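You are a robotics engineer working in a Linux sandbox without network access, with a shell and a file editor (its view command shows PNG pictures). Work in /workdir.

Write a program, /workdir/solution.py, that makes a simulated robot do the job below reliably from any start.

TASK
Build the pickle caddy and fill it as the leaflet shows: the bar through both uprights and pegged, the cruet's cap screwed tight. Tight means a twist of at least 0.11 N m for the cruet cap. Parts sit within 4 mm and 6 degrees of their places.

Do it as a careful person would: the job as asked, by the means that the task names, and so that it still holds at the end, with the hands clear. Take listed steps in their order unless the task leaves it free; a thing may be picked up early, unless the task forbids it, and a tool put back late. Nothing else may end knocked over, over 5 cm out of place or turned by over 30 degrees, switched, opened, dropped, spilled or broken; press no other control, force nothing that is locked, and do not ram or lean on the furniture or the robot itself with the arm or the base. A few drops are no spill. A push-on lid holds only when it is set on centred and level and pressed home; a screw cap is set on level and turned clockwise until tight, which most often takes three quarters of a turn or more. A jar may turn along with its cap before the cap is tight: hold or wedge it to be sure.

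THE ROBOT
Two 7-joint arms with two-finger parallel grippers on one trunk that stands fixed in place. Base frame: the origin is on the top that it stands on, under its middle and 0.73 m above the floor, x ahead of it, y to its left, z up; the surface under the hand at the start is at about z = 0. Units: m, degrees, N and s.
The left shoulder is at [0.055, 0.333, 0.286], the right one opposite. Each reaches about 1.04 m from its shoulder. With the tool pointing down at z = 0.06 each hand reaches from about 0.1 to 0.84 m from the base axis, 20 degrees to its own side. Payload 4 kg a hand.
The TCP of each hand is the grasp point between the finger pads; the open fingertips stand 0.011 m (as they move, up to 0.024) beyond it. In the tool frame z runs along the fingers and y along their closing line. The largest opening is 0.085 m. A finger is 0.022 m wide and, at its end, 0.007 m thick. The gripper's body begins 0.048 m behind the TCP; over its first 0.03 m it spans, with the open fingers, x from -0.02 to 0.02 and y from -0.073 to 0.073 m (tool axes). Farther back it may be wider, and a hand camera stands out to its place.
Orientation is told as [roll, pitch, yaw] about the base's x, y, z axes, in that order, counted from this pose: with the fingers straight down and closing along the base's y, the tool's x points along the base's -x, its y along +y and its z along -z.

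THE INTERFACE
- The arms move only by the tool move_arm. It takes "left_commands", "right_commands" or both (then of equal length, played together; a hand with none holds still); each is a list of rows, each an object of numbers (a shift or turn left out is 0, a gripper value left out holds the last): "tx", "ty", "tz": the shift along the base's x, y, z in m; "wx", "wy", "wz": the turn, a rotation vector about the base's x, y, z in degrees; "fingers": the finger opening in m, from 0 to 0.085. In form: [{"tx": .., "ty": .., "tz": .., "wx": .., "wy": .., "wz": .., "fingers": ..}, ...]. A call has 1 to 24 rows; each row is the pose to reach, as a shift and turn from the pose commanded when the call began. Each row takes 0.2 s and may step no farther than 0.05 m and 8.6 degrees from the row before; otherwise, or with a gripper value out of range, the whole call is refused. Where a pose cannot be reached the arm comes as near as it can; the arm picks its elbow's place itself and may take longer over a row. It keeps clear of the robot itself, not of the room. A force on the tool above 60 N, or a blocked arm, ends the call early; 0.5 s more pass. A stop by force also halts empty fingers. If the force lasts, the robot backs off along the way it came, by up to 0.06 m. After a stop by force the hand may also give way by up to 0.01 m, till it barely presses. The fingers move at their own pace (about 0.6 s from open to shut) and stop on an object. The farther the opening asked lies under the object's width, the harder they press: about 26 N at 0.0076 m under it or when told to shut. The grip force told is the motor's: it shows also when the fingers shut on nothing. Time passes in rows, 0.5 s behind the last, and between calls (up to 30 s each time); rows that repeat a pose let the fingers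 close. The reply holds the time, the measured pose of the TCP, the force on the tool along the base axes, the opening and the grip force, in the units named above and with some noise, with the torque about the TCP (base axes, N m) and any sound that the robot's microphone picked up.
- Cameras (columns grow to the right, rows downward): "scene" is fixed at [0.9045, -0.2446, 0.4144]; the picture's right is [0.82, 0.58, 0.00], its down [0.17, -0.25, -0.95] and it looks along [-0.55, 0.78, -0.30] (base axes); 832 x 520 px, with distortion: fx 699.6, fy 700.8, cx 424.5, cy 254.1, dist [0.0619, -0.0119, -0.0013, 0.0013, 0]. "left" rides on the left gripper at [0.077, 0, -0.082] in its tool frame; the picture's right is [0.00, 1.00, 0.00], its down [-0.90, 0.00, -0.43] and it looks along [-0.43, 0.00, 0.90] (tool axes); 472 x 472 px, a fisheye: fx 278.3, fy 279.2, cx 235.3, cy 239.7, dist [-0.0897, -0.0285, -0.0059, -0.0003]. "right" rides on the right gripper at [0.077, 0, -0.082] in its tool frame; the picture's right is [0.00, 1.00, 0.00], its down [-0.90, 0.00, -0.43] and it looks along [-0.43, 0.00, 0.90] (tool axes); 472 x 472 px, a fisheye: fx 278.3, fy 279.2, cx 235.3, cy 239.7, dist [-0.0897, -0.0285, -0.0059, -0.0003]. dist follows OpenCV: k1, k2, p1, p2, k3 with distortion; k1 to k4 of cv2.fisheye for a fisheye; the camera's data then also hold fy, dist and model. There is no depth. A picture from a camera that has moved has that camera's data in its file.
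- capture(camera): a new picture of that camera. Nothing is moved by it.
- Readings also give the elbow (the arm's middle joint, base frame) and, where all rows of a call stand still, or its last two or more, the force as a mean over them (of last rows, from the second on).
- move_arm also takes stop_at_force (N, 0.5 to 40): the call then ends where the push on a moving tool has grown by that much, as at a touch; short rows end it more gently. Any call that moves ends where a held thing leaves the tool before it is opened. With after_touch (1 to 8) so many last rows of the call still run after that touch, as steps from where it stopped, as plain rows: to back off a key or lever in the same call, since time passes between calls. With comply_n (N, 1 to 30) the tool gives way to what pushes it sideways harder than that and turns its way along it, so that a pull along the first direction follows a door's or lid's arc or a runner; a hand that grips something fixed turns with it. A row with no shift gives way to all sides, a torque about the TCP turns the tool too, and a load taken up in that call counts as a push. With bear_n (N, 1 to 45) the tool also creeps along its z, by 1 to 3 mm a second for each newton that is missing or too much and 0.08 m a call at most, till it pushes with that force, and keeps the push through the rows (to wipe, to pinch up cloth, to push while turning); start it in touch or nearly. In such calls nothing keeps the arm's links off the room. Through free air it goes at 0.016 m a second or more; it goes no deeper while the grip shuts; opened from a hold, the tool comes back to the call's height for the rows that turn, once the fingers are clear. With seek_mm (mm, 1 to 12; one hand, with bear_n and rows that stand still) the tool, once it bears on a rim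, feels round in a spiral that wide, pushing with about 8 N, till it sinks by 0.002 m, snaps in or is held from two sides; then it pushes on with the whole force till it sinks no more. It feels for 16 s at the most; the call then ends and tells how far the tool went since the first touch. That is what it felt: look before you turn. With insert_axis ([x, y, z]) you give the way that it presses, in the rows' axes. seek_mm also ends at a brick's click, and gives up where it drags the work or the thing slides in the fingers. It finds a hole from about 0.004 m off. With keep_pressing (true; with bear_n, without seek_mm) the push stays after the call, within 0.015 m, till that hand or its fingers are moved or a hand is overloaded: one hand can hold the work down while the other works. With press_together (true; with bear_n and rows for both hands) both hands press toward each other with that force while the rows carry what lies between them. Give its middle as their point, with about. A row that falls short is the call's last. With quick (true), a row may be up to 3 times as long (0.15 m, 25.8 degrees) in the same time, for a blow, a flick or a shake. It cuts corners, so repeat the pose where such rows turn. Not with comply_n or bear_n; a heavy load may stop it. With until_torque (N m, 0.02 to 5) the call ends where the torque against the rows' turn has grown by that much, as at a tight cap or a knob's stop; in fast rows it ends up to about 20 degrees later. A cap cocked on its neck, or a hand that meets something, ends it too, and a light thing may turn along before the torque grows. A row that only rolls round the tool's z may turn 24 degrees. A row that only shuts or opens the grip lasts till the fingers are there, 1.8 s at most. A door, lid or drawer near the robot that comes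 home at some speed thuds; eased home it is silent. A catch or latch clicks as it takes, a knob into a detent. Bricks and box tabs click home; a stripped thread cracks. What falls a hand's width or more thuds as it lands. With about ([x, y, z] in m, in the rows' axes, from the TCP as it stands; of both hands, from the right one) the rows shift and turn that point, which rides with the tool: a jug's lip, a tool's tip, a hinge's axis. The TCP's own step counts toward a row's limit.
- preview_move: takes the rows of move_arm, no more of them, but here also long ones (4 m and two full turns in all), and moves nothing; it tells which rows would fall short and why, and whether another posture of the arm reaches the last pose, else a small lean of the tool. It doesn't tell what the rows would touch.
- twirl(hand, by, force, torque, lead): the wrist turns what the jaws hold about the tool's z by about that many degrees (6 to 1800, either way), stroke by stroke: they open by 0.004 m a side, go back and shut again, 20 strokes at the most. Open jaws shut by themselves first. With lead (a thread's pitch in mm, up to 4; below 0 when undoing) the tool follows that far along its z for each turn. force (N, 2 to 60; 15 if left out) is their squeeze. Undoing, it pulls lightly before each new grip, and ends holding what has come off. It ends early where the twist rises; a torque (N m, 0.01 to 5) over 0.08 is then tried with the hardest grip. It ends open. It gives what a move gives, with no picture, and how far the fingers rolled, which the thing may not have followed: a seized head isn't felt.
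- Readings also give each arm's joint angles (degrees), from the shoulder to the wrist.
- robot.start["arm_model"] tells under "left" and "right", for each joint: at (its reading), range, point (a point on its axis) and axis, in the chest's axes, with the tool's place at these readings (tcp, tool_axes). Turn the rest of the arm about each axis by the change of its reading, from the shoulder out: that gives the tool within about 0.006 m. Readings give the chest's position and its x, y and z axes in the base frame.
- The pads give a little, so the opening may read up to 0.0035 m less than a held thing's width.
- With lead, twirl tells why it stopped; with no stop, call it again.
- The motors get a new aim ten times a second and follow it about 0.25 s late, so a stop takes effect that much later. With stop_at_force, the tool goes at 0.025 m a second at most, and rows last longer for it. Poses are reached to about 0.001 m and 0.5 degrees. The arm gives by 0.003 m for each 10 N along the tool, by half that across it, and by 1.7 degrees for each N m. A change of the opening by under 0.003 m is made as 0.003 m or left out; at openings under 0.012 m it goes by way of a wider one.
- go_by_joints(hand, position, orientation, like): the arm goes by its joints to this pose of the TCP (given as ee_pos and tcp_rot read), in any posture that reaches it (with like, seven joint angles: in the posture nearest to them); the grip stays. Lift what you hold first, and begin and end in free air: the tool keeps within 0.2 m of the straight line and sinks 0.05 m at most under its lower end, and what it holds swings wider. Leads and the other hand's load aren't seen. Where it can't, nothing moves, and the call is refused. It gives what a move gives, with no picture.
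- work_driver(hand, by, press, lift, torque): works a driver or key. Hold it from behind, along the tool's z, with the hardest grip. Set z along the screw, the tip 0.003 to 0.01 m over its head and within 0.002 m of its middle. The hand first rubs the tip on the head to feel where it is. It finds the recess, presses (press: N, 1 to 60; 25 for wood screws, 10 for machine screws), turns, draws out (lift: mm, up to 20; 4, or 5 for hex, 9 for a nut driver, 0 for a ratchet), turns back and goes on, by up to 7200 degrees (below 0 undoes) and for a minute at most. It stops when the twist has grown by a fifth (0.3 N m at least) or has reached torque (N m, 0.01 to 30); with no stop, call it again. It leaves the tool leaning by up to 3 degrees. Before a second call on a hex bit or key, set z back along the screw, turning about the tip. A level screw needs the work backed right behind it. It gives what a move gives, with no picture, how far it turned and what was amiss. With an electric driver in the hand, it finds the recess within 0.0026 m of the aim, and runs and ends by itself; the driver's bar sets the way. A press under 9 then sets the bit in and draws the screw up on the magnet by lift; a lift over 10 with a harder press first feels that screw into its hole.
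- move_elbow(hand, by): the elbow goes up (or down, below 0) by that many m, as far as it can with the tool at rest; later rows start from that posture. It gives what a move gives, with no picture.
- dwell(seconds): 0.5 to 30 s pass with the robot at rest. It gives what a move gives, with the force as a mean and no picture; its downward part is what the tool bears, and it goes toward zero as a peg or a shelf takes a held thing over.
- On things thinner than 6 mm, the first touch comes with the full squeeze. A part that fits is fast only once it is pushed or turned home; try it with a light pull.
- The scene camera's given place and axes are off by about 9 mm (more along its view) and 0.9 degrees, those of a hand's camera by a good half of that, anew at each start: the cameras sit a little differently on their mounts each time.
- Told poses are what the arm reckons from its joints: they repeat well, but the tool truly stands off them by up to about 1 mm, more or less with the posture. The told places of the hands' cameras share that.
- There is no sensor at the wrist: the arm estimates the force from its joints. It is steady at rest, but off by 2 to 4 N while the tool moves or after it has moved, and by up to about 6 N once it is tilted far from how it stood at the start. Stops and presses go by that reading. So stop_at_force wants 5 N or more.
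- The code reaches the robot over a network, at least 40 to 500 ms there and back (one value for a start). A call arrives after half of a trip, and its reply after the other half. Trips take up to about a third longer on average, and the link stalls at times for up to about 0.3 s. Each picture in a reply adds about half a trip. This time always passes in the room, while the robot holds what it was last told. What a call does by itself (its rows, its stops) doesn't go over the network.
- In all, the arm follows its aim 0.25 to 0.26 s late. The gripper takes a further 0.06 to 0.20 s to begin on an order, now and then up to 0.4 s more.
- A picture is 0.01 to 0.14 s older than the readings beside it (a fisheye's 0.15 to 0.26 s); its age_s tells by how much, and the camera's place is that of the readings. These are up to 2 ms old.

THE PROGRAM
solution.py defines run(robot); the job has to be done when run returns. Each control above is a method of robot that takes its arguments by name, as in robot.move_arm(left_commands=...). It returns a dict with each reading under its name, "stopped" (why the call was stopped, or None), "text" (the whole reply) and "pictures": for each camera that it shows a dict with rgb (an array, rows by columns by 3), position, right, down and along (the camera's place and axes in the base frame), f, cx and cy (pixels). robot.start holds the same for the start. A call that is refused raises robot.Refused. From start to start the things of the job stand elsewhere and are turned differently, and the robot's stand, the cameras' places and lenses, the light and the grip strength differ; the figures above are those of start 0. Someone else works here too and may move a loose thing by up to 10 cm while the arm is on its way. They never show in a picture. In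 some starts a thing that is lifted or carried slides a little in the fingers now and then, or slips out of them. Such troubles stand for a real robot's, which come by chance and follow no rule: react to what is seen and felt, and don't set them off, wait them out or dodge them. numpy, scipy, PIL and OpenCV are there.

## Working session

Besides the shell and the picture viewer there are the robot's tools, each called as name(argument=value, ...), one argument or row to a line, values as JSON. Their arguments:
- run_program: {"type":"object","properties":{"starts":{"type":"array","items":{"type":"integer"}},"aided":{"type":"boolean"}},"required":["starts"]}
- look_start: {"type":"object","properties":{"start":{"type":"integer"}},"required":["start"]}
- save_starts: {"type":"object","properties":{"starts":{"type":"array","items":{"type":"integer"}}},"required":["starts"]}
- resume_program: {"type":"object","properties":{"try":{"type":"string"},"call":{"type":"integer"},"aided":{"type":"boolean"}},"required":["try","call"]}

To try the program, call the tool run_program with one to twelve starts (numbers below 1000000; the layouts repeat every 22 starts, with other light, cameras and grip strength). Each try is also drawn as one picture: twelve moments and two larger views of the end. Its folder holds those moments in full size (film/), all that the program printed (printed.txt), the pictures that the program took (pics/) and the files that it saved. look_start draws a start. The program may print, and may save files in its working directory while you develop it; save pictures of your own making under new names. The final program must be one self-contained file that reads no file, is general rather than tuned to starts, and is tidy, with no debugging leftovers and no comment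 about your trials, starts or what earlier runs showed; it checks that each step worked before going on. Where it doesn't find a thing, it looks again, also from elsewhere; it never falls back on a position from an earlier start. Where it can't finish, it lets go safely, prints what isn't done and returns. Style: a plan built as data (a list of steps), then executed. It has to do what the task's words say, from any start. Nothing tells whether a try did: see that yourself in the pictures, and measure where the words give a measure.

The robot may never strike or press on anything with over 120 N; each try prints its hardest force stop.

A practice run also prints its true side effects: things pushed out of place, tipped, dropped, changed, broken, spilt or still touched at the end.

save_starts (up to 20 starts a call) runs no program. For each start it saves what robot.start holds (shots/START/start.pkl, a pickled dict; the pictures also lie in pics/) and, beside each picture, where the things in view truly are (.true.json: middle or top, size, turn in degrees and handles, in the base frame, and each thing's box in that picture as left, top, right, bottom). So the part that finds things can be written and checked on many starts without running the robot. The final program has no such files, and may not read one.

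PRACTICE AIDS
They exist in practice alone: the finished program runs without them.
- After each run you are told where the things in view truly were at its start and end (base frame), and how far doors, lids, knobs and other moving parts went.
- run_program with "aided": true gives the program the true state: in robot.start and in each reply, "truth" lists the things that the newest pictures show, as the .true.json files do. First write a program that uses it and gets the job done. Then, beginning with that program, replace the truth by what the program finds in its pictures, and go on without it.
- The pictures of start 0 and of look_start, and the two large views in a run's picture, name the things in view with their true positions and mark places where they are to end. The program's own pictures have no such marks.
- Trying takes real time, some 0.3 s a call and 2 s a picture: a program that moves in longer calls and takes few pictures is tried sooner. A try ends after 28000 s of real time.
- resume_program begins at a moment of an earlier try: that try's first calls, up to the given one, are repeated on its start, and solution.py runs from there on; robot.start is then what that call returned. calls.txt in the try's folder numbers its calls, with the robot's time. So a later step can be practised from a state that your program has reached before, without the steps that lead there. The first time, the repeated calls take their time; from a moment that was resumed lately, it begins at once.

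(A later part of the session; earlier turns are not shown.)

```bash
cd /workdir; cat src/70_steps.py
```

```text
# ---------------------------------------------------------------- putting a part into its seat

HOVER = 8 * MM
NUDGES = np.array([(0, 0), (0, 0), (1.7, 0), (-1.7, 0), (0, 1.7), (0, -1.7), (3.4, 0), (-3.4, 0)]) * MM


@dataclass
class Step:
    """What is done with a part: its place (mm) on another part, how deep (mm) that lies, and the push home (N)."""
    action: callable
    part: str
    on: str
    place: tuple
    depth: float = 0.0
    push: float = 0.0

    def seat(self, worker):
        return worker.things[self.on].pose @ frame(np.multiply(self.place, MM))


def see_bar(worker, views, lengthwise):
    """Fits the bar, which lies loose in the windows and may have slid so far (mm) along them."""
    bar = worker.things["bar"]
    belief = Belief(bar.pose, (lengthwise, 1, 0.01), (0.01, 0.01, 0.3), bar.pose[:3, :3])
    fit(bar, views, belief, worker.others(bar), (5, 3, 2, 2))
    worker.note_seat(bar)


def aim(worker, step):
    """After a fresh look: the tool's pose that has the load in its seat."""
    view = worker.look_at_base() if step.on in PARTS else worker.look()
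    worker.check_load(view)
    if step.on == "bar":
        see_bar(worker, [view], 0.01)  # the peg hides the end of the bar, so only its sides tell
    return worker.tool_for(step.seat(worker))


def insert(worker, step):
    """Lowers the load into its seat; where it lands on the rim, it tries again a little to the side."""
    depth = step.depth * MM
    for ahead, aside in NUDGES:
        for _ in range(2):
            goal = aim(worker, step)
            offset = worker.arm.pose[:3, 3] - goal[:3, 3]
            if norm(offset[:2]) < 6 * MM and offset[2] > depth + 2 * MM:
                break
            worker.travel(shifted(goal, (depth + HOVER) * Z))
        goal = shifted(goal, ahead * np.cross(Z, goal[:3, 1]) + aside * goal[:3, 1])
        worker.move(shifted(goal, (depth + 3 * MM) * Z), 5 * MM, stop_at_force=TOUCH + 2)
        worker.move(shifted(goal, -2 * MM * Z), 2 * MM, stop_at_force=TOUCH)
        deep_enough = max((depth - worker.slide) / 2, 3 * MM)
        if deep_enough < worker.arm.pose[2, 3] - goal[2, 3] < depth - 3 * MM:
            worker.move(shifted(goal, -2 * MM * Z), 2 * MM, stop_at_force=TOUCH)
        if worker.arm.pose[2, 3] - goal[2, 3] < deep_enough:
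            return
        worker.move(shifted(goal, (depth + HOVER) * Z), 10 * MM)
    raise Trouble(f"the {step.part} did not go into its seat")


def lies_at(thing, pose):
    """Whether the thing is at the pose, or a little deeper, as a cap is that has been turned."""
    seated = thing.at(aligned(thing, pose))
    offset, angle = thing.centre - seated.centre, gap_between(seated.pose, thing.pose)[1]
    return norm(offset[:2]) < 3 * MM and -9 * MM < offset[2] < 3 * MM and angle < 5 * DEG


def is_seated(worker, step, views):
    """Whether the views show the part in its seat."""
    thing = worker.things[step.part]
    thing.pose = aligned(thing, step.seat(worker))
    seen = thing.at(thing.pose)
    score = fit(seen, views, Belief(thing.pose, (0.5, 0.5, 0.5), (0.5, 0.5, 0.5)), worker.others(thing))
    return score >= 0.33 and lies_at(seen, thing.pose)


def check_seat(worker, step):
    """Makes sure that the part is in its seat; in doubt it looks from other sides."""
    thing = worker.things[step.part]
    worker.seats.pop(step.part, None)
    if not (is_seated(worker, step, [worker.look_at_base()]) or is_seated(worker, step, worker.look_at(thing))):
        raise Trouble(f"the {thing.name} does not sit in its seat")
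    worker.note_seat(thing)


def bring(worker, step, views):
    worker.fetch(worker.things[step.part], views, step.seat(worker), step.depth * MM + SAG)
    insert(worker, step)
    if step.push:
        worker.press(step.push, [worker.arm.pose] * 4)
    worker.ease_off()
    worker.let_go()


def stand_in_rack(worker, thing, rack, views):
    """Stands a part that has fallen over in its rack again. A peg's is square, so the handier way round will do."""
    def ways_in(pose):
        rests = itertools.islice(worker.better_rests(thing), 12)
        return sum(bool(find_hold(thing.at(rest), [pose], worker.others(thing), GRIPS[PEG])) for rest in rests)

    if thing.solid is PEG:
        pose = worker.things[rack].pose
        worker.things[rack].pose = max((pose, pose @ frame(rotation=turn(90 * DEG * Z))), key=ways_in)
    bring(worker, Step(bring, thing.name, rack, (0, 0, 0), depth=16), views)


def put_in(worker, step):
    """Puts the part into its seat."""
    views, rack = worker.inspect(step.part), f"rack of {step.part}"
    thing = worker.things[step.part]
    if lies_at(thing, step.seat(worker)):
        worker.note_seat(thing)
        return
    if rack in worker.things and tilt_of(thing.pose) > 45 * DEG:
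        stand_in_rack(worker, thing, rack, views)
        views = worker.inspect(step.part)
    bring(worker, step, views)
    check_seat(worker, step)


# ---------------------------------------------------------------- screwing the cap on

THREAD_LENGTH, THREAD_PITCH = 6.5 * MM, 3 * MM
CAP_GRIP = Grip((0, 0, 9), 5, 32)
TIGHT = 0.125
PAD_HOLD = 0.6  # the push, as a share of the squeeze, that the pads pass on without sliding
WEDGES = np.radians([9, 12, 12, 12, 12, 12, 12, 12])


def wedged(worker, tool, wedge):
    """The pose of a tool that holds the cap, once it has leant the cruet outward in its well by that angle."""
    return turned(tool, turn(-wedge * worker.base.pose[:3, 0]), worker.things["cruet"].pose[:3, 3] + 9 * MM * Z)


def free_stroke(worker, cap_pose):
    """The tool's pose on the cap from which it can turn farthest clockwise, and how far."""
    def cost_of(tool):
        return strain(tool) if gaps(hand_points(tool, 42 * MM), others).min() > 3 * MM else np.inf

    others = [thing for thing in worker.things.values() if thing.name not in ("cap", "cruet")]
    step, tools = 5, [frame(cap_pose[:3, 3]) @ CAP_GRIP.tool(-spin, 0) for spin in range(0, 360, 5)]
    costs = [max(cost_of(tool), cost_of(wedged(worker, tool, WEDGES.max()))) for tool in tools]
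    offers = [(np.roll(costs, -first)[:count + 1].max() - count / 2, first, count)
              for first in range(len(tools)) for count in range(6, 19)]
    cost, first, count = min(offers)
    if cost == np.inf:
        raise Trouble("there is no room to turn the cap")
    return tools[first], count * step * DEG


def turn_cap(worker, start, angle, push, wedge=0.0):
    """One stroke: takes the cap, bears on it and turns it clockwise; gives the twist that it bore at the end.

    Bearing down keeps the cruet from turning along, and leaning it by the wedge jams it in its well.
    """
    arm, cap = worker.arm, worker.things["cap"]

    def grasp():
        return frame(carry(cap.pose, CAP_GRIP.tool(0, 0)[:3, 3]), start[:3, :3])

    worker.move(grasp(), 10 * MM)
    if not worker.see_base([worker.look()]):
        worker.find_base()
        worker.travel(backed(grasp(), 35 * MM))
    worker.move(grasp(), 10 * MM)
    worker.close_on(cap, CAP_GRIP)
    worker.note_seat(cap)
    if wedge:
        push = float(np.clip(PAD_HOLD * arm.squeeze, push, 2 * push))
    worker.move(shifted(wedged(worker, arm.pose, wedge), -0.3 * MM * push * Z))
    worker.press(push, [arm.pose] * 2 + line(arm.pose, arm.pose @ frame(rotation=turn(angle * Z))))
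    loaded = arm.torque[2]
    worker.ease_off()
    twist = loaded - arm.torque[2]
    if wedge:
        worker.move(wedged(worker, arm.pose, -wedge))
    worker.let_go(0)
    return twist


def screw_on(worker, step):
    """Sets the cap on, runs it down its thread, and tightens it till three strokes have met the full twist."""
    def risen(rise):
        return replace(step, place=np.add(step.place, max(rise, 0) / MM * Z))

    def note_cap(rise):
        worker.things[step.part].pose = risen(rise).seat(worker)
        worker.note_seat(worker.things[step.part])

    def known_rise():
        return worker.things[step.part].pose[2, 3] - step.seat(worker)[2, 3]

    if step.part in worker.seats:
        check_seat(worker, risen(known_rise()))
    else:
        put_in(worker, replace(risen(THREAD_LENGTH), push=TOUCH))
    rise, twists = known_rise(), []
    start, angle = free_stroke(worker, step.seat(worker))
    worker.travel(backed(start, 40 * MM), 42 * MM)
    while rise > 0.7 * MM:
        turn_cap(worker, start, angle, 9)
        rise -= THREAD_PITCH * angle / (2 * np.pi)
        note_cap(rise)
    for wedge in WEDGES:
        twists.append(turn_cap(worker, start, min(angle, 45 * DEG), step.push, wedge))
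        note_cap(0)
        if sum(twist >= TIGHT for twist in twists) == 3:
            break
    worker.move(backed(worker.arm.pose, APPROACH), 15 * MM)
    check_seat(worker, step)
    if max(twists) < TIGHT:
        print("not done: the cap is screwed down, but was not felt to be tight")


# ---------------------------------------------------------------- threading the bar

BAR_END, OUTER_FACE, INNER_FACE = 125 * MM, 93 * MM, 83 * MM
BALANCED = BAR_END - SLOT_X * MM
BAR_GRIP = Grip((24, 0, 0), 5, 16, (180,))
HALF_TURN = frame(rotation=turn(np.pi * Z))
WINDOW_NUDGES = np.array([(0, 0), (0, 1.5), (0, -1.5), (1.5, 0), (-1.5, 0), (0, 3), (0, -3), (1.5, 1.5), (-1.5, -1.5),
                          (-1.5, 1.5), (1.5, -1.5), (0, 4.5), (0, -4.5)]) * MM


def window_line(worker, direction):
    """The pose midway between the two windows whose x runs through them, about in that direction."""
    middle = worker.base.pose @ frame((6 + WINDOW_Z) * MM * Z)
    return middle if middle[:3, 0] @ direction > 0 else middle @ HALF_TURN


def bar_with_tip_at(worker, direction, tip):
    return window_line(worker, direction) @ frame((tip - BAR_END) * X)


def tip_place(worker, direction):
    """How far along the line of the windows the bar's leading end is."""
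    return local(window_line(worker, direction), worker.things["bar"].centre)[0] + BAR_END


def enter_window(worker, direction, face):
    """Pushes the bar's tip into the window in that face; where it butts, it tries again a little off."""
    for aside, up in WINDOW_NUDGES:
        view = worker.look()
        worker.see_base([view])
        worker.check_load(view)
        pivot = window_line(worker, direction) @ frame((face - 2 * SLOT_X * MM) * X)
        nudge = swing(pivot[:3, 0], pivot[:3, :3] @ (2 * SLOT_X * MM, aside, up))
        bars = [bar_with_tip_at(worker, direction, face + depth * MM) for depth in (-6, -3, 16)]
        before, near, within = (worker.tool_for(turned(bar, nudge, pivot[:3, 3])) for bar in bars)
        worker.move(before, 10 * MM)
        worker.move(near)
        worker.move(within, 2 * MM, stop_at_force=6)
        worker.see_base([worker.look()])
        if tip_place(worker, direction) > face + 12.5 * MM:
            worker.note_seat(worker.load)
            return True
        worker.move(shifted(worker.arm.pose, -14 * MM * pivot[:3, 0]), 4 * MM)
    return False


def slide_bar(worker, direction, tip):
    """Slides the bar along the windows till its tip is there."""
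    for _ in range(3):
        goal = worker.tool_for(bar_with_tip_at(worker, direction, tip))
        worker.move(goal, 5 * MM, stop_at_force=9)
        worker.see_base([worker.look()])
        if abs(tip_place(worker, direction) - tip) < 1.2 * MM:
            return


def rest_bar(worker):
    """Leaves the bar lying on the sills."""
    bar = worker.load
    worker.move(shifted(worker.arm.pose, -0.5 * MM * Z))
    worker.note_seat(bar)
    worker.let_go()


def ways_to_thread(worker, pose):
    """The ways to bring the bar from that pose to a window: the hold, the bar's pose for it and the direction."""
    bar, ways = worker.things["bar"], []
    others = worker.others(bar)
    for lying, direction in itertools.product((pose, pose @ HALF_TURN), np.outer((1, -1), worker.base.pose[:3, 0])):
        entry = bar_with_tip_at(worker, direction, -OUTER_FACE - 8 * MM)
        room = gaps(carry(entry @ frame(-10 * MM * X), BAR.skin), others).min()
        hold = room > 8 * MM and find_hold(bar.at(lying), [entry], others, [BAR_GRIP], worker.failed_takes, 32)
        if hold and strain(shifted(hold.leave, 135 * MM * direction)) < np.inf:
            ways.append((hold, lying, direction))
    return sorted(ways, key=lambda way: way[0].cost)


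def start_bar(worker):
    """Takes the bar from the table and pushes it through the first window till it balances there."""
    for _ in range(3):
        views, bar = worker.inspect("bar"), worker.things["bar"]
        ways = ways_to_thread(worker, bar.pose)
        if ways:
            break
        worker.set_right(bar, views, lambda pose: ways_to_thread(worker, pose))
    else:
        raise Trouble("there is no way to bring the bar to a window")
    hold, bar.pose, direction = ways[0]
    worker.take(bar, hold, views)
    worker.carry_to(hold.leave)
    worker.look_at_base()
    worker.travel(worker.tool_for(bar_with_tip_at(worker, direction, -OUTER_FACE - 8 * MM)))
    if not enter_window(worker, direction, -OUTER_FACE):
        raise Trouble("the bar does not go into the first window")
    slide_bar(worker, direction, BALANCED)
    rest_bar(worker)


def find_resting_bar(worker):
    """Fits the bar in the windows, where it may have tipped either way and slid along; gives the views."""
    bar = worker.things["bar"]
    views = worker.look_at(bar)
    worker.see_base(views)
    windows, others = aligned(bar, window_line(worker, X)), worker.others(bar)

    def trial(slid, pitch):
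        along, leeway = local(windows, bar.centre)[0] + slid * MM, 2 if pitch else 0.01
        sill, resting = carry(windows, np.sign(along) * SLOT_X * MM * X), windows @ frame((along, 0, -0.5 * MM))
        seen = bar.at(turned(resting, turn(pitch * DEG * resting[:3, 1]), sill))
        belief = Belief(seen.pose, (3, 0.2, 0.01), (0.01, leeway, 3), seen.pose[:3, :3], sill)
        score = fit(seen, views, belief, others, (9, 6, 4, 2.5, 2))
        return score - 0.03 * leeway - 0.1 * bool(slid) - 0.15 * wrong_marks(seen, views, others), seen.pose

    score, pose = best(trial(slid, pitch) for slid in range(-42, 43, 7) for pitch in (0, -5, 5))
    if score < 0.35:
        del worker.seats["bar"]
        raise Trouble("the bar is no longer in the window")
    bar.pose = pose
    worker.note_seat(bar)
    return views


def centre_bar(worker, views):
    """Takes the bar between the uprights and slides it on through the second window to the middle."""
    bar = worker.things["bar"]
    direction = worker.base.centre - bar.centre
    direction, goal = window_line(worker, direction)[:3, 0], aligned(bar, window_line(worker, direction))
    along = local(bar.pose, (bar.centre + goal[:3, 3]) / 2)[0] / MM
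    grips = [Grip((along, 0, 0), 5, 16, (0,)), Grip((-along, 0, 0), 5, 16, (180,))]
    hold = find_hold(bar, [goal], worker.others(bar), grips, worker.failed_takes, 20)
    if not hold:
        raise Trouble("the bar cannot be reached between the uprights")
    worker.take(bar, hold, views)
    worker.note_seat(bar)
    through = tip_place(worker, direction) > OUTER_FACE
    if not through:
        worker.move(worker.tool_for(bar_with_tip_at(worker, direction, tip_place(worker, direction))), 3 * MM)
        slide_bar(worker, direction, INNER_FACE - 8 * MM)
        through = enter_window(worker, direction, INNER_FACE)
    slide_bar(worker, direction, BAR_END if through else BALANCED)
    rest_bar(worker)


def thread_bar(worker, step):
    if step.part not in worker.seats:
        start_bar(worker)
    for _ in range(5):
        views, bar, seat = find_resting_bar(worker), worker.things[step.part], step.seat(worker)
        if norm(bar.centre - seat[:3, 3]) < 2 * MM:
            bar.pose = aligned(bar.at(seat), bar.pose)
            worker.note_seat(bar)
            return
        centre_bar(worker, views)
    raise Trouble("the bar does not come to the middle")


def put_peg_in(worker, step):
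    """Looks closely at the end of the bar, which has to stand out far enough, and puts the peg into the hole there."""
    for _ in range(3):
        views = worker.look_at(Thing("peg", PEG, pose=step.seat(worker)))
        worker.see_base(views)
        see_bar(worker, views, 3)
        if abs(worker.seats["bar"][0, 3]) < 2.8 * MM:
            break
        centre_bar(worker, views)
    put_in(worker, step)


# ---------------------------------------------------------------- the job, in the leaflet's order

PLAN = [
    Step(put_in, "upright 1", "base", (-SLOT_X, 0, 6), depth=18, push=14),
    Step(put_in, "upright 2", "base", (SLOT_X, 0, 6), depth=18, push=14),
    Step(put_in, "white crock", "base", (*WELLS["white crock"][:2], 6), depth=18, push=10),
    Step(put_in, "blue crock", "base", (*WELLS["blue crock"][:2], 6), depth=18, push=10),
    Step(put_in, "white lid", "white crock", (0, 0, 46), depth=6, push=30),
    Step(put_in, "blue lid", "blue crock", (0, 0, 46), depth=6, push=30),
    Step(put_in, "cruet", "base", (*WELLS["cruet"][:2], 6), depth=18, push=10),
    Step(screw_on, "cap", "cruet", (0, 0, 62), depth=5.5, push=13),
    Step(put_in, "shaker", "base", (*WELLS["shaker"][:2], 6), depth=18, push=10),
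    Step(thread_bar, "bar", "base", (0, 0, 130)),
    Step(put_peg_in, "peg 1", "bar", (-PEG_X, 0, -14), depth=22),
    Step(put_peg_in, "peg 2", "bar", (PEG_X, 0, -14), depth=22),
]


def carry_out(worker, step, tries=8):
    """Does one step, starting it afresh after a trouble; tells whether it is done."""
    worker.failed_takes.clear()
    for attempt in range(tries):
        try:
            if attempt:
                worker.recover()
            worker.find_strays()
            step.action(worker, step)
            return True
        except (Trouble, worker.robot.Refused) as trouble:
            print(f"{step.part}: {trouble}")
    return False


def review(worker):
    """Looks the caddy over; gives the steps whose parts have left their seats. A part vouches for what it sits on."""
    views, undone, vouched = worker.find_base(), [], {step.on for step in PLAN}
    for step in (step for step in PLAN if step.part not in vouched):
        if not (is_seated(worker, step, views) or is_seated(worker, step, worker.look_at(worker.things[step.part]))):
            del worker.seats[step.part]
            undone.append(step)
    return undone


def run(robot):
    worker, to_do = Worker(robot), list(PLAN)
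    try:
        worker.survey()
        for _ in range(2):
            while to_do and carry_out(worker, to_do[0]):
                to_do.pop(0)
            if to_do:
                break
            to_do = review(worker)
            if not to_do:
                break
    except (Trouble, robot.Refused) as trouble:
        print(trouble)
    worker.withdraw()
    print("not done: " + ", ".join(step.part for step in to_do) if to_do else "the caddy is built and filled")
```

run_program(
  starts=[109,87,90,98,93,111,91,95,100,110],
  aided=true,
)

```text
start 109: the program ran to its end; ended at 545 s after 386 calls; force stops 0; side effects: none; picture: runs/041_start109/film.png
truly, at the start (base frame, m): caddy base middle [0.39, 0.55, 0.024], turned 90.0 degrees; white pickle crock middle [0.347, 0.347, 0.038], turned 28.0 degrees; blue pickle crock middle [0.541, 0.803, 0.033], turned 151.0 degrees; soy cruet middle [0.474, 0.167, 0.037], turned -154.0 degrees; chilli shaker middle [0.512, 0.894, 0.052], turned -69.0 degrees; caddy upright middle [0.44, 0.35, 0.085], turned 90.0 degrees; locking peg middle [0.47, 0.26, 0.038], turned 90.0 degrees; caddy upright middle [0.44, 0.75, 0.085], turned 90.0 degrees; locking peg middle [0.47, 0.84, 0.038], turned 90.0 degrees; carrying bar middle [0.26, 0.55, 0.02], turned 90.0 degrees; white crock lid middle [0.378, 0.244, 0.025], turned -59.0 degrees; blue crock lid middle [0.288, 0.779, 0.025], turned 32.0 degrees; cruet cap middle [0.225, 0.281, 0.026], turned -48.0 degrees; pickle caddy leaflet middle [0.091, 0.643, 0.133], turned 88.0 degrees; hand mill leaflet middle [-0.127, 0.77, 0.133], turned 90.0 degrees; black board middle [0.37, 0.55, 0.015], turned 90.0 degrees
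truly, at the end (base frame, m): caddy base middle [0.351, 0.524, 0.024], turned 82.0 degrees; white pickle crock middle [0.347, 0.347, 0.038], turned 28.0 degrees; blue pickle crock middle [0.542, 0.804, 0.033], turned 152.0 degrees; soy cruet middle [0.311, 0.494, 0.055], turned 139.0 degrees; chilli shaker middle [0.512, 0.894, 0.052], turned -69.0 degrees; caddy upright middle [0.44, 0.35, 0.085], turned 90.0 degrees; locking peg middle [0.47, 0.26, 0.038], turned 90.0 degrees; caddy upright middle [0.44, 0.75, 0.085], turned 90.0 degrees; locking peg middle [0.47, 0.84, 0.038], turned 90.0 degrees; carrying bar middle [0.257, 0.55, 0.02], turned 88.0 degrees; white crock lid middle [0.378, 0.244, 0.025], turned -59.0 degrees; blue crock lid middle [0.288, 0.779, 0.025], turned 32.0 degrees; cruet cap middle [0.311, 0.494, 0.094], turned 162.0 degrees; black board middle [0.37, 0.55, 0.015], turned 90.0 degrees; teal t-shirt middle [0.328, -0.19, 0.022], its own corners (two of the hem, then the upper outer ends) [[0.379, -0.167, 0.003], [0.324, -0.196, 0.002], [0.296, -0.128, 0.001], [0.372, -0.305, 0.002]], the middle of its top edge [0.283, -0.225, 0.002], 22% lying open; pickle caddy leaflet middle [0.091, 0.643, 0.133], turned 88.0 degrees
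the caddy is built and filled

start 87: the program ran to its end; ended at 550 s after 383 calls; force stops 0; side effects: none; picture: runs/041_start87/film.png
truly, at the start (base frame, m): caddy base middle [0.39, 0.55, 0.024], turned 90.0 degrees; white pickle crock middle [0.347, 0.347, 0.038], turned 28.0 degrees; blue pickle crock middle [0.541, 0.803, 0.033], turned 151.0 degrees; soy cruet middle [0.474, 0.167, 0.037], turned -154.0 degrees; chilli shaker middle [0.512, 0.894, 0.052], turned -69.0 degrees; caddy upright middle [0.44, 0.35, 0.085], turned 90.0 degrees; locking peg middle [0.47, 0.26, 0.038], turned 90.0 degrees; caddy upright middle [0.44, 0.75, 0.085], turned 90.0 degrees; locking peg middle [0.47, 0.84, 0.038], turned 90.0 degrees; carrying bar middle [0.26, 0.55, 0.02], turned 90.0 degrees; white crock lid middle [0.378, 0.244, 0.025], turned -59.0 degrees; blue crock lid middle [0.288, 0.779, 0.025], turned 32.0 degrees; cruet cap middle [0.225, 0.281, 0.026], turned -48.0 degrees; pickle caddy leaflet middle [0.091, 0.643, 0.133], turned 88.0 degrees; hand mill leaflet middle [-0.127, 0.77, 0.133], turned 90.0 degrees; teal t-shirt middle [0.328, -0.19, 0.022], its own corners (two of the hem, then the upper outer ends) [[0.379, -0.167, 0.003], [0.324, -0.196, 0.002], [0.296, -0.128, 0.001], [0.372, -0.305, 0.002]], the middle of its top edge [0.283, -0.225, 0.002], 22% lying open
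truly, at the end (base frame, m): caddy base middle [0.358, 0.525, 0.024], turned 84.0 degrees; white pickle crock middle [0.347, 0.347, 0.038], turned 28.0 degrees; blue pickle crock middle [0.542, 0.804, 0.033], turned 152.0 degrees; soy cruet middle [0.318, 0.493, 0.055], turned 61.0 degrees; chilli shaker middle [0.512, 0.894, 0.052], turned -69.0 degrees; caddy upright middle [0.44, 0.35, 0.085], turned 90.0 degrees; locking peg middle [0.47, 0.26, 0.038], turned 90.0 degrees; caddy upright middle [0.44, 0.75, 0.085], turned 90.0 degrees; locking peg middle [0.47, 0.84, 0.038], turned 90.0 degrees; carrying bar middle [0.26, 0.55, 0.02], turned 90.0 degrees; white crock lid middle [0.378, 0.244, 0.025], turned -59.0 degrees; blue crock lid middle [0.288, 0.779, 0.025], turned 32.0 degrees; cruet cap middle [0.318, 0.493, 0.094], turned -139.0 degrees; black board middle [0.37, 0.55, 0.015], turned 90.0 degrees; teal t-shirt middle [0.328, -0.19, 0.022], its own corners (two of the hem, then the upper outer ends) [[0.379, -0.167, 0.003], [0.324, -0.196, 0.002], [0.296, -0.128, 0.001], [0.372, -0.305, 0.002]], the middle of its top edge [0.283, -0.225, 0.002], 22% lying open; pickle caddy leaflet middle [0.091, 0.643, 0.133], turned 88.0 degrees
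the caddy is built and filled

start 90: the program ran to its end; ended at 529 s after 385 calls; force stops 0; side effects: none; picture: runs/041_start90/film.png
truly, at the start (base frame, m): caddy base middle [0.381, 0.657, 0.024], turned 95.0 degrees; white pickle crock middle [0.239, 0.504, 0.038], turned 91.0 degrees; blue pickle crock middle [0.276, 0.832, 0.038], turned -172.0 degrees; soy cruet middle [0.266, 0.4, 0.049], turned 88.0 degrees; chilli shaker middle [0.411, 0.902, 0.052], turned -34.0 degrees; caddy upright middle [0.354, 0.492, 0.085], turned 91.0 degrees; locking peg middle [0.386, 0.402, 0.038], turned 91.0 degrees; caddy upright middle [0.345, 0.892, 0.085], turned 91.0 degrees; locking peg middle [0.372, 0.982, 0.038], turned 91.0 degrees; carrying bar middle [0.169, 0.687, 0.02], turned 91.0 degrees; white crock lid middle [0.385, 0.321, 0.021], turned 113.0 degrees; blue crock lid middle [0.099, 1.003, 0.019], turned -22.0 degrees; cruet cap middle [0.167, 0.476, 0.026], turned -95.0 degrees; pickle caddy leaflet middle [-0.005, 0.694, 0.133], turned 91.0 degrees; teal t-shirt middle [0.228, -0.04, 0.022], its own corners (two of the hem, then the upper outer ends) [[0.279, -0.017, 0.003], [0.224, -0.046, 0.002], [0.196, 0.022, 0.001], [0.272, -0.155, 0.002]], the middle of its top edge [0.183, -0.075, 0.002], 22% lying open; hand mill leaflet middle [-0.227, 0.92, 0.133], turned 90.0 degrees
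truly, at the end (base frame, m): caddy base middle [0.361, 0.621, 0.024], turned 72.0 degrees; white pickle crock middle [0.253, 0.439, 0.038], turned 96.0 degrees; blue pickle crock middle [0.276, 0.832, 0.038], turned -172.0 degrees; soy cruet middle [0.315, 0.598, 0.055], turned 15.0 degrees; chilli shaker middle [0.411, 0.902, 0.052], turned -34.0 degrees; caddy upright middle [0.354, 0.492, 0.085], turned 91.0 degrees; locking peg middle [0.386, 0.402, 0.038], turned 91.0 degrees; caddy upright middle [0.345, 0.892, 0.085], turned 91.0 degrees; locking peg middle [0.372, 0.982, 0.038], turned 91.0 degrees; carrying bar middle [0.169, 0.688, 0.02], turned 91.0 degrees; white crock lid middle [0.385, 0.319, 0.021], turned 113.0 degrees; blue crock lid middle [0.098, 1.003, 0.019], turned -22.0 degrees; cruet cap middle [0.315, 0.598, 0.094], turned 160.0 degrees; black board middle [0.279, 0.69, 0.015], turned 91.0 degrees; folded yellow t-shirt middle [0.285, -0.345, 0.031], turned 91.0 degrees; folded yellow t-shirt middle [0.275, -0.349, 0.01], turned 89.0 degrees
the caddy is built and filled

start 98: the program ran to its end; ended at 539 s after 377 calls; force stops 0; side effects: none; picture: runs/041_start98/film.png
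truly, at the start (base frame, m): caddy base middle [0.391, 0.643, 0.024], turned 91.0 degrees; white pickle crock middle [0.538, 0.443, 0.035], turned 120.0 degrees; blue pickle crock middle [0.535, 0.678, 0.034], turned 76.0 degrees; soy cruet middle [0.453, 0.298, 0.049], turned 4.0 degrees; chilli shaker middle [0.396, 1.072, 0.017], turned -1.0 degrees; caddy upright middle [0.446, 0.445, 0.085], turned 91.0 degrees; locking peg middle [0.478, 0.355, 0.038], turned 91.0 degrees; caddy upright middle [0.436, 0.844, 0.085], turned 91.0 degrees; locking peg middle [0.464, 0.935, 0.038], turned 91.0 degrees; carrying bar middle [0.261, 0.64, 0.02], turned 91.0 degrees; white crock lid middle [0.293, 0.356, 0.025], turned 91.0 degrees; blue crock lid middle [0.178, 0.914, 0.013], turned -39.0 degrees; cruet cap middle [0.253, 0.46, 0.026], turned 91.0 degrees; teal t-shirt middle [0.328, -0.09, 0.022], its own corners (two of the hem, then the upper outer ends) [[0.379, -0.067, 0.003], [0.324, -0.096, 0.002], [0.296, -0.028, 0.001], [0.372, -0.205, 0.002]], the middle of its top edge [0.283, -0.125, 0.002], 22% lying open; black board middle [0.371, 0.643, 0.015], turned 91.0 degrees
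truly, at the end (base frame, m): caddy base middle [0.356, 0.623, 0.024], turned 86.0 degrees; white pickle crock middle [0.54, 0.443, 0.034], turned 120.0 degrees; blue pickle crock middle [0.536, 0.678, 0.034], turned 77.0 degrees; soy cruet middle [0.317, 0.589, 0.055], turned -106.0 degrees; chilli shaker middle [0.396, 1.072, 0.017], turned -1.0 degrees; caddy upright middle [0.446, 0.445, 0.085], turned 91.0 degrees; locking peg middle [0.478, 0.355, 0.038], turned 91.0 degrees; caddy upright middle [0.436, 0.844, 0.085], turned 91.0 degrees; locking peg middle [0.464, 0.935, 0.038], turned 91.0 degrees; carrying bar middle [0.261, 0.64, 0.02], turned 91.0 degrees; white crock lid middle [0.293, 0.356, 0.025], turned 91.0 degrees; blue crock lid middle [0.178, 0.914, 0.013], turned -39.0 degrees; cruet cap middle [0.317, 0.589, 0.094], turned -10.0 degrees; black board middle [0.371, 0.643, 0.015], turned 91.0 degrees; pickle caddy leaflet middle [0.095, 0.65, 0.133], turned 90.0 degrees; teal t-shirt middle [0.328, -0.09, 0.022], its own corners (two of the hem, then the upper outer ends) [[0.379, -0.067, 0.003], [0.324, -0.096, 0.002], [0.296, -0.028, 0.001], [0.372, -0.205, 0.002]], the middle of its top edge [0.283, -0.125, 0.002], 22% lying open
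the caddy is built and filled

start 93: the program ran to its end; ended at 532 s after 397 calls; force stops 0; side effects: none; picture: runs/041_start93/film.png
truly, at the start (base frame, m): caddy base middle [0.43, 0.686, 0.024], turned 87.0 degrees; white pickle crock middle [0.541, 0.471, 0.033], turned -96.0 degrees; blue pickle crock middle [0.379, 1.023, 0.034], turned 104.0 degrees; soy cruet middle [0.346, 0.266, 0.037], turned -144.0 degrees; chilli shaker middle [0.351, 0.913, 0.052], turned -130.0 degrees; caddy upright middle [0.44, 0.45, 0.085], turned 90.0 degrees; locking peg middle [0.47, 0.36, 0.038], turned 90.0 degrees; caddy upright middle [0.44, 0.85, 0.085], turned 90.0 degrees; locking peg middle [0.47, 0.94, 0.038], turned 90.0 degrees; carrying bar middle [0.246, 0.674, 0.02], turned 104.0 degrees; white crock lid middle [0.26, 0.313, 0.025], turned -88.0 degrees; blue crock lid middle [0.266, 0.892, 0.025], turned -61.0 degrees; cruet cap middle [0.236, 0.428, 0.026], turned -158.0 degrees; pickle caddy leaflet middle [0.091, 0.626, 0.133], turned 91.0 degrees; black board middle [0.37, 0.65, 0.015], turned 90.0 degrees; teal t-shirt middle [0.328, -0.09, 0.022], its own corners (two of the hem, then the upper outer ends) [[0.379, -0.067, 0.003], [0.324, -0.096, 0.002], [0.296, -0.028, 0.001], [0.372, -0.205, 0.002]], the middle of its top edge [0.283, -0.125, 0.002], 22% lying open
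truly, at the end (base frame, m): caddy base middle [0.404, 0.665, 0.024], turned 84.0 degrees; white pickle crock middle [0.542, 0.471, 0.032], turned -97.0 degrees; blue pickle crock middle [0.379, 1.025, 0.034], turned 106.0 degrees; soy cruet middle [0.365, 0.634, 0.055], turned 92.0 degrees; chilli shaker middle [0.351, 0.913, 0.052], turned -130.0 degrees; caddy upright middle [0.44, 0.45, 0.085], turned 90.0 degrees; locking peg middle [0.47, 0.36, 0.038], turned 90.0 degrees; caddy upright middle [0.44, 0.85, 0.085], turned 90.0 degrees; locking peg middle [0.47, 0.94, 0.038], turned 90.0 degrees; carrying bar middle [0.246, 0.674, 0.02], turned 104.0 degrees; white crock lid middle [0.26, 0.313, 0.025], turned -88.0 degrees; blue crock lid middle [0.266, 0.892, 0.025], turned -61.0 degrees; cruet cap middle [0.365, 0.634, 0.094], turned 111.0 degrees; black board middle [0.37, 0.65, 0.015], turned 90.0 degrees; pickle caddy leaflet middle [0.091, 0.626, 0.133], turned 91.0 degrees; teal t-shirt middle [0.328, -0.09, 0.022], its own corners (two of the hem, then the upper outer ends) [[0.379, -0.067, 0.003], [0.324, -0.096, 0.002], [0.296, -0.028, 0.001], [0.372, -0.205, 0.002]], the middle of its top edge [0.283, -0.125, 0.002], 22% lying open
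the caddy is built and filled

start 111: the program ran to its end; ended at 709 s after 435 calls; force stops 0; side effects: none; picture: runs/041_start111/film.png
truly, at the start (base frame, m): caddy base middle [0.361, 0.687, 0.024], turned 80.0 degrees; white pickle crock middle [0.312, 0.487, 0.038], turned 96.0 degrees; blue pickle crock middle [0.309, 0.855, 0.038], turned 66.0 degrees; soy cruet middle [0.316, 0.275, 0.023], turned 179.0 degrees; chilli shaker middle [0.224, 1.123, 0.017], turned -2.0 degrees; caddy upright middle [0.406, 0.501, 0.085], turned 90.0 degrees; locking peg middle [0.436, 0.411, 0.038], turned 90.0 degrees; caddy upright middle [0.405, 0.901, 0.085], turned 90.0 degrees; locking peg middle [0.434, 0.991, 0.038], turned 90.0 degrees; carrying bar middle [0.225, 0.7, 0.02], turned 90.0 degrees; white crock lid middle [0.43, 0.332, 0.022], turned 49.0 degrees; blue crock lid middle [0.232, 0.976, 0.025], turned 117.0 degrees; cruet cap middle [0.207, 0.512, 0.026], turned 81.0 degrees; teal t-shirt middle [0.278, -0.04, 0.022], its own corners (two of the hem, then the upper outer ends) [[0.329, -0.017, 0.003], [0.274, -0.046, 0.002], [0.246, 0.022, 0.001], [0.322, -0.155, 0.002]], the middle of its top edge [0.233, -0.075, 0.002], 22% lying open; pickle caddy leaflet middle [0.059, 0.643, 0.133], turned 92.0 degrees; hand mill leaflet middle [-0.177, 0.92, 0.133], turned 90.0 degrees
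truly, at the end (base frame, m): caddy base middle [0.319, 0.671, 0.024], turned 71.0 degrees; white pickle crock middle [0.312, 0.487, 0.038], turned 96.0 degrees; blue pickle crock middle [0.309, 0.855, 0.038], turned 66.0 degrees; soy cruet middle [0.273, 0.649, 0.055], turned 91.0 degrees; chilli shaker middle [0.224, 1.123, 0.017], turned -2.0 degrees; caddy upright middle [0.406, 0.501, 0.085], turned 90.0 degrees; locking peg middle [0.436, 0.411, 0.038], turned 90.0 degrees; caddy upright middle [0.404, 0.901, 0.085], turned 90.0 degrees; locking peg middle [0.434, 0.991, 0.038], turned 90.0 degrees; carrying bar middle [0.215, 0.7, 0.02], turned 85.0 degrees; white crock lid middle [0.429, 0.33, 0.021], turned 52.0 degrees; blue crock lid middle [0.232, 0.976, 0.025], turned 117.0 degrees; cruet cap middle [0.273, 0.649, 0.094], turned 36.0 degrees; black board middle [0.335, 0.7, 0.015], turned 90.0 degrees; pickle caddy leaflet middle [0.059, 0.643, 0.133], turned 92.0 degrees; folded yellow t-shirt middle [0.335, -0.345, 0.031], turned 91.0 degrees
the caddy is built and filled

start 91: the program ran to its end; ended at 580 s after 385 calls; force stops 0; side effects: none; picture: runs/041_start91/film.png
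truly, at the start (base frame, m): caddy base middle [0.358, 0.597, 0.024], turned 3.0 degrees; white pickle crock middle [0.483, 0.415, 0.035], turned -168.0 degrees; blue pickle crock middle [0.275, 0.785, 0.038], turned 90.0 degrees; soy cruet middle [0.368, 0.216, 0.037], turned 124.0 degrees; chilli shaker middle [0.299, 0.719, 0.052], turned 33.0 degrees; caddy upright middle [0.39, 0.4, 0.085], turned 90.0 degrees; locking peg middle [0.42, 0.31, 0.038], turned 90.0 degrees; caddy upright middle [0.39, 0.8, 0.085], turned 90.0 degrees; locking peg middle [0.42, 0.89, 0.038], turned 90.0 degrees; carrying bar middle [0.21, 0.6, 0.02], turned 90.0 degrees; white crock lid middle [0.233, 0.274, 0.025], turned 94.0 degrees; blue crock lid middle [0.195, 0.84, 0.025], turned 79.0 degrees; cruet cap middle [0.152, 0.353, 0.014], turned 93.0 degrees; pickle caddy leaflet middle [0.045, 0.675, 0.133], turned 90.0 degrees; black board middle [0.32, 0.6, 0.015], turned 90.0 degrees; teal t-shirt middle [0.278, -0.14, 0.022], its own corners (two of the hem, then the upper outer ends) [[0.329, -0.117, 0.003], [0.274, -0.146, 0.002], [0.246, -0.078, 0.001], [0.322, -0.255, 0.002]], the middle of its top edge [0.233, -0.175, 0.002], 22% lying open
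truly, at the end (base frame, m): caddy base middle [0.353, 0.601, 0.024], turned 3.0 degrees; white pickle crock middle [0.485, 0.415, 0.034], turned -167.0 degrees; blue pickle crock middle [0.275, 0.785, 0.038], turned 90.0 degrees; soy cruet middle [0.315, 0.635, 0.055], turned 131.0 degrees; chilli shaker middle [0.299, 0.719, 0.052], turned 33.0 degrees; caddy upright middle [0.39, 0.4, 0.085], turned 90.0 degrees; locking peg middle [0.42, 0.31, 0.038], turned 90.0 degrees; caddy upright middle [0.39, 0.8, 0.085], turned 90.0 degrees; locking peg middle [0.42, 0.89, 0.038], turned 90.0 degrees; carrying bar middle [0.21, 0.6, 0.02], turned 90.0 degrees; white crock lid middle [0.233, 0.274, 0.025], turned 94.0 degrees; blue crock lid middle [0.195, 0.84, 0.025], turned 79.0 degrees; cruet cap middle [0.315, 0.635, 0.094], turned 64.0 degrees; black board middle [0.32, 0.6, 0.015], turned 90.0 degrees; pickle caddy leaflet middle [0.045, 0.675, 0.133], turned 90.0 degrees; teal t-shirt middle [0.278, -0.14, 0.022], its own corners (two of the hem, then the upper outer ends) [[0.329, -0.117, 0.003], [0.274, -0.146, 0.002], [0.246, -0.078, 0.001], [0.322, -0.255, 0.002]], the middle of its top edge [0.233, -0.175, 0.002], 22% lying open
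the caddy is built and filled

start 95: the program ran to its end; ended at 570 s after 376 calls; force stops 0; side effects: none; picture: runs/041_start95/film.png
truly, at the start (base frame, m): caddy base middle [0.363, 0.609, 0.024], turned -95.0 degrees; white pickle crock middle [0.253, 0.405, 0.038], turned -65.0 degrees; blue pickle crock middle [0.492, 0.935, 0.033], turned -23.0 degrees; soy cruet middle [0.294, 0.21, 0.037], turned -93.0 degrees; chilli shaker middle [0.302, 0.898, 0.052], turned 142.0 degrees; caddy upright middle [0.39, 0.4, 0.085], turned 90.0 degrees; locking peg middle [0.42, 0.31, 0.038], turned 90.0 degrees; caddy upright middle [0.39, 0.8, 0.085], turned 90.0 degrees; locking peg middle [0.42, 0.89, 0.038], turned 90.0 degrees; carrying bar middle [0.218, 0.691, 0.02], turned -89.0 degrees; white crock lid middle [0.305, 0.284, 0.025], turned -93.0 degrees; blue crock lid middle [0.198, 0.863, 0.025], turned -175.0 degrees; cruet cap middle [0.151, 0.297, 0.014], turned -119.0 degrees; pickle caddy leaflet middle [0.046, 0.649, 0.133], turned 89.0 degrees; teal t-shirt middle [0.278, -0.14, 0.022], its own corners (two of the hem, then the upper outer ends) [[0.329, -0.117, 0.003], [0.274, -0.146, 0.002], [0.246, -0.078, 0.001], [0.322, -0.255, 0.002]], the middle of its top edge [0.233, -0.175, 0.002], 22% lying open; black board middle [0.32, 0.6, 0.015], turned 90.0 degrees
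truly, at the end (base frame, m): caddy base middle [0.373, 0.609, 0.024], turned -100.0 degrees; white pickle crock middle [0.253, 0.405, 0.038], turned -65.0 degrees; blue pickle crock middle [0.493, 0.935, 0.032], turned -22.0 degrees; soy cruet middle [0.415, 0.638, 0.055], turned 43.0 degrees; chilli shaker middle [0.302, 0.898, 0.052], turned 142.0 degrees; caddy upright middle [0.39, 0.4, 0.085], turned 90.0 degrees; locking peg middle [0.42, 0.31, 0.038], turned 90.0 degrees; caddy upright middle [0.39, 0.8, 0.085], turned 90.0 degrees; locking peg middle [0.42, 0.89, 0.038], turned 90.0 degrees; carrying bar middle [0.218, 0.691, 0.02], turned -89.0 degrees; white crock lid middle [0.305, 0.284, 0.025], turned -93.0 degrees; blue crock lid middle [0.198, 0.863, 0.025], turned -175.0 degrees; cruet cap middle [0.415, 0.638, 0.094], turned -65.0 degrees; black board middle [0.32, 0.6, 0.015], turned 90.0 degrees; teal t-shirt middle [0.278, -0.14, 0.022], its own corners (two of the hem, then the upper outer ends) [[0.329, -0.117, 0.003], [0.274, -0.146, 0.002], [0.246, -0.078, 0.001], [0.322, -0.255, 0.002]], the middle of its top edge [0.233, -0.175, 0.002], 22% lying open; folded yellow t-shirt middle [0.335, -0.445, 0.031], turned 91.0 degrees
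the caddy is built and filled

start 100: the program ran to its end; ended at 669 s after 481 calls; force stops 0; side effects: none; picture: runs/041_start100/film.png
truly, at the start (base frame, m): caddy base middle [0.452, 0.703, 0.024], turned -104.0 degrees; white pickle crock middle [0.348, 0.51, 0.038], turned 108.0 degrees; blue pickle crock middle [0.302, 0.821, 0.038], turned -84.0 degrees; soy cruet middle [0.483, 0.213, 0.023], turned 1.0 degrees; chilli shaker middle [0.215, 0.999, 0.052], turned 119.0 degrees; caddy upright middle [0.43, 0.451, 0.085], turned 90.0 degrees; locking peg middle [0.46, 0.361, 0.038], turned 90.0 degrees; caddy upright middle [0.428, 0.851, 0.085], turned 90.0 degrees; locking peg middle [0.458, 0.941, 0.038], turned 90.0 degrees; carrying bar middle [0.249, 0.65, 0.02], turned 90.0 degrees; white crock lid middle [0.324, 0.356, 0.025], turned 0.0 degrees; blue crock lid middle [0.201, 0.926, 0.023], turned 174.0 degrees; cruet cap middle [0.153, 0.344, 0.012], turned -27.0 degrees; pickle caddy leaflet middle [0.095, 0.65, 0.133], turned 90.0 degrees; teal t-shirt middle [0.328, -0.09, 0.022], its own corners (two of the hem, then the upper outer ends) [[0.379, -0.067, 0.003], [0.324, -0.096, 0.002], [0.296, -0.028, 0.001], [0.372, -0.205, 0.002]], the middle of its top edge [0.283, -0.125, 0.002], 22% lying open; black board middle [0.359, 0.651, 0.015], turned 90.0 degrees
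truly, at the end (base frame, m): caddy base middle [0.458, 0.699, 0.024], turned -107.0 degrees; white pickle crock middle [0.348, 0.51, 0.038], turned 108.0 degrees; blue pickle crock middle [0.302, 0.821, 0.038], turned -84.0 degrees; soy cruet middle [0.503, 0.723, 0.055], turned 111.0 degrees; chilli shaker middle [0.215, 0.999, 0.052], turned 119.0 degrees; caddy upright middle [0.43, 0.451, 0.085], turned 90.0 degrees; locking peg middle [0.46, 0.361, 0.038], turned 90.0 degrees; caddy upright middle [0.429, 0.851, 0.085], turned 90.0 degrees; locking peg middle [0.458, 0.941, 0.038], turned 90.0 degrees; carrying bar middle [0.249, 0.65, 0.02], turned 90.0 degrees; white crock lid middle [0.324, 0.356, 0.025], turned 0.0 degrees; blue crock lid middle [0.199, 0.926, 0.022], turned 174.0 degrees; cruet cap middle [0.503, 0.723, 0.094], turned 175.0 degrees; black board middle [0.359, 0.651, 0.015], turned 90.0 degrees; teal t-shirt middle [0.328, -0.09, 0.022], its own corners (two of the hem, then the upper outer ends) [[0.379, -0.067, 0.003], [0.324, -0.096, 0.002], [0.296, -0.028, 0.001], [0.372, -0.205, 0.002]], the middle of its top edge [0.283, -0.125, 0.002], 22% lying open; folded yellow t-shirt middle [0.385, -0.395, 0.031], turned 91.0 degrees
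the caddy is built and filled

start 110: the program ran to its end; ended at 715 s after 436 calls; force stops 0; side effects: none; picture: runs/041_start110/film.png
truly, at the start (base frame, m): caddy base middle [0.35, 0.693, 0.024], turned 86.0 degrees; white pickle crock middle [0.337, 0.479, 0.038], turned -11.0 degrees; blue pickle crock middle [0.362, 0.98, 0.038], turned 179.0 degrees; soy cruet middle [0.479, 0.212, 0.023], turned -10.0 degrees; chilli shaker middle [0.514, 0.738, 0.052], turned 63.0 degrees; caddy upright middle [0.44, 0.45, 0.085], turned 90.0 degrees; locking peg middle [0.47, 0.36, 0.038], turned 90.0 degrees; caddy upright middle [0.44, 0.85, 0.085], turned 90.0 degrees; locking peg middle [0.47, 0.94, 0.038], turned 90.0 degrees; carrying bar middle [0.228, 0.587, 0.02], turned 95.0 degrees; white crock lid middle [0.285, 0.317, 0.025], turned 106.0 degrees; blue crock lid middle [0.274, 0.875, 0.025], turned 106.0 degrees; cruet cap middle [0.249, 0.386, 0.026], turned 41.0 degrees; black board middle [0.37, 0.65, 0.015], turned 90.0 degrees; teal t-shirt middle [0.328, -0.09, 0.022], its own corners (two of the hem, then the upper outer ends) [[0.379, -0.067, 0.003], [0.324, -0.096, 0.002], [0.296, -0.028, 0.001], [0.372, -0.205, 0.002]], the middle of its top edge [0.283, -0.125, 0.002], 22% lying open; pickle caddy leaflet middle [0.089, 0.653, 0.133], turned 91.0 degrees
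truly, at the end (base frame, m): caddy base middle [0.322, 0.672, 0.024], turned 83.0 degrees; white pickle crock middle [0.337, 0.479, 0.038], turned -11.0 degrees; blue pickle crock middle [0.362, 0.98, 0.038], turned 179.0 degrees; soy cruet middle [0.283, 0.641, 0.055], turned 81.0 degrees; chilli shaker middle [0.514, 0.738, 0.052], turned 63.0 degrees; caddy upright middle [0.44, 0.45, 0.085], turned 90.0 degrees; locking peg middle [0.47, 0.36, 0.038], turned 90.0 degrees; caddy upright middle [0.44, 0.85, 0.085], turned 90.0 degrees; locking peg middle [0.47, 0.94, 0.038], turned 90.0 degrees; carrying bar middle [0.226, 0.587, 0.02], turned 94.0 degrees; white crock lid middle [0.285, 0.317, 0.025], turned 106.0 degrees; blue crock lid middle [0.274, 0.875, 0.025], turned 106.0 degrees; cruet cap middle [0.283, 0.641, 0.094], turned -147.0 degrees; pickle caddy leaflet middle [0.089, 0.653, 0.133], turned 91.0 degrees; black board middle [0.37, 0.65, 0.015], turned 90.0 degrees; teal t-shirt middle [0.328, -0.09, 0.022], its own corners (two of the hem, then the upper outer ends) [[0.379, -0.067, 0.003], [0.324, -0.096, 0.002], [0.296, -0.028, 0.001], [0.372, -0.205, 0.002]], the middle of its top edge [0.283, -0.125, 0.002], 22% lying open
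the caddy is built and filled
```

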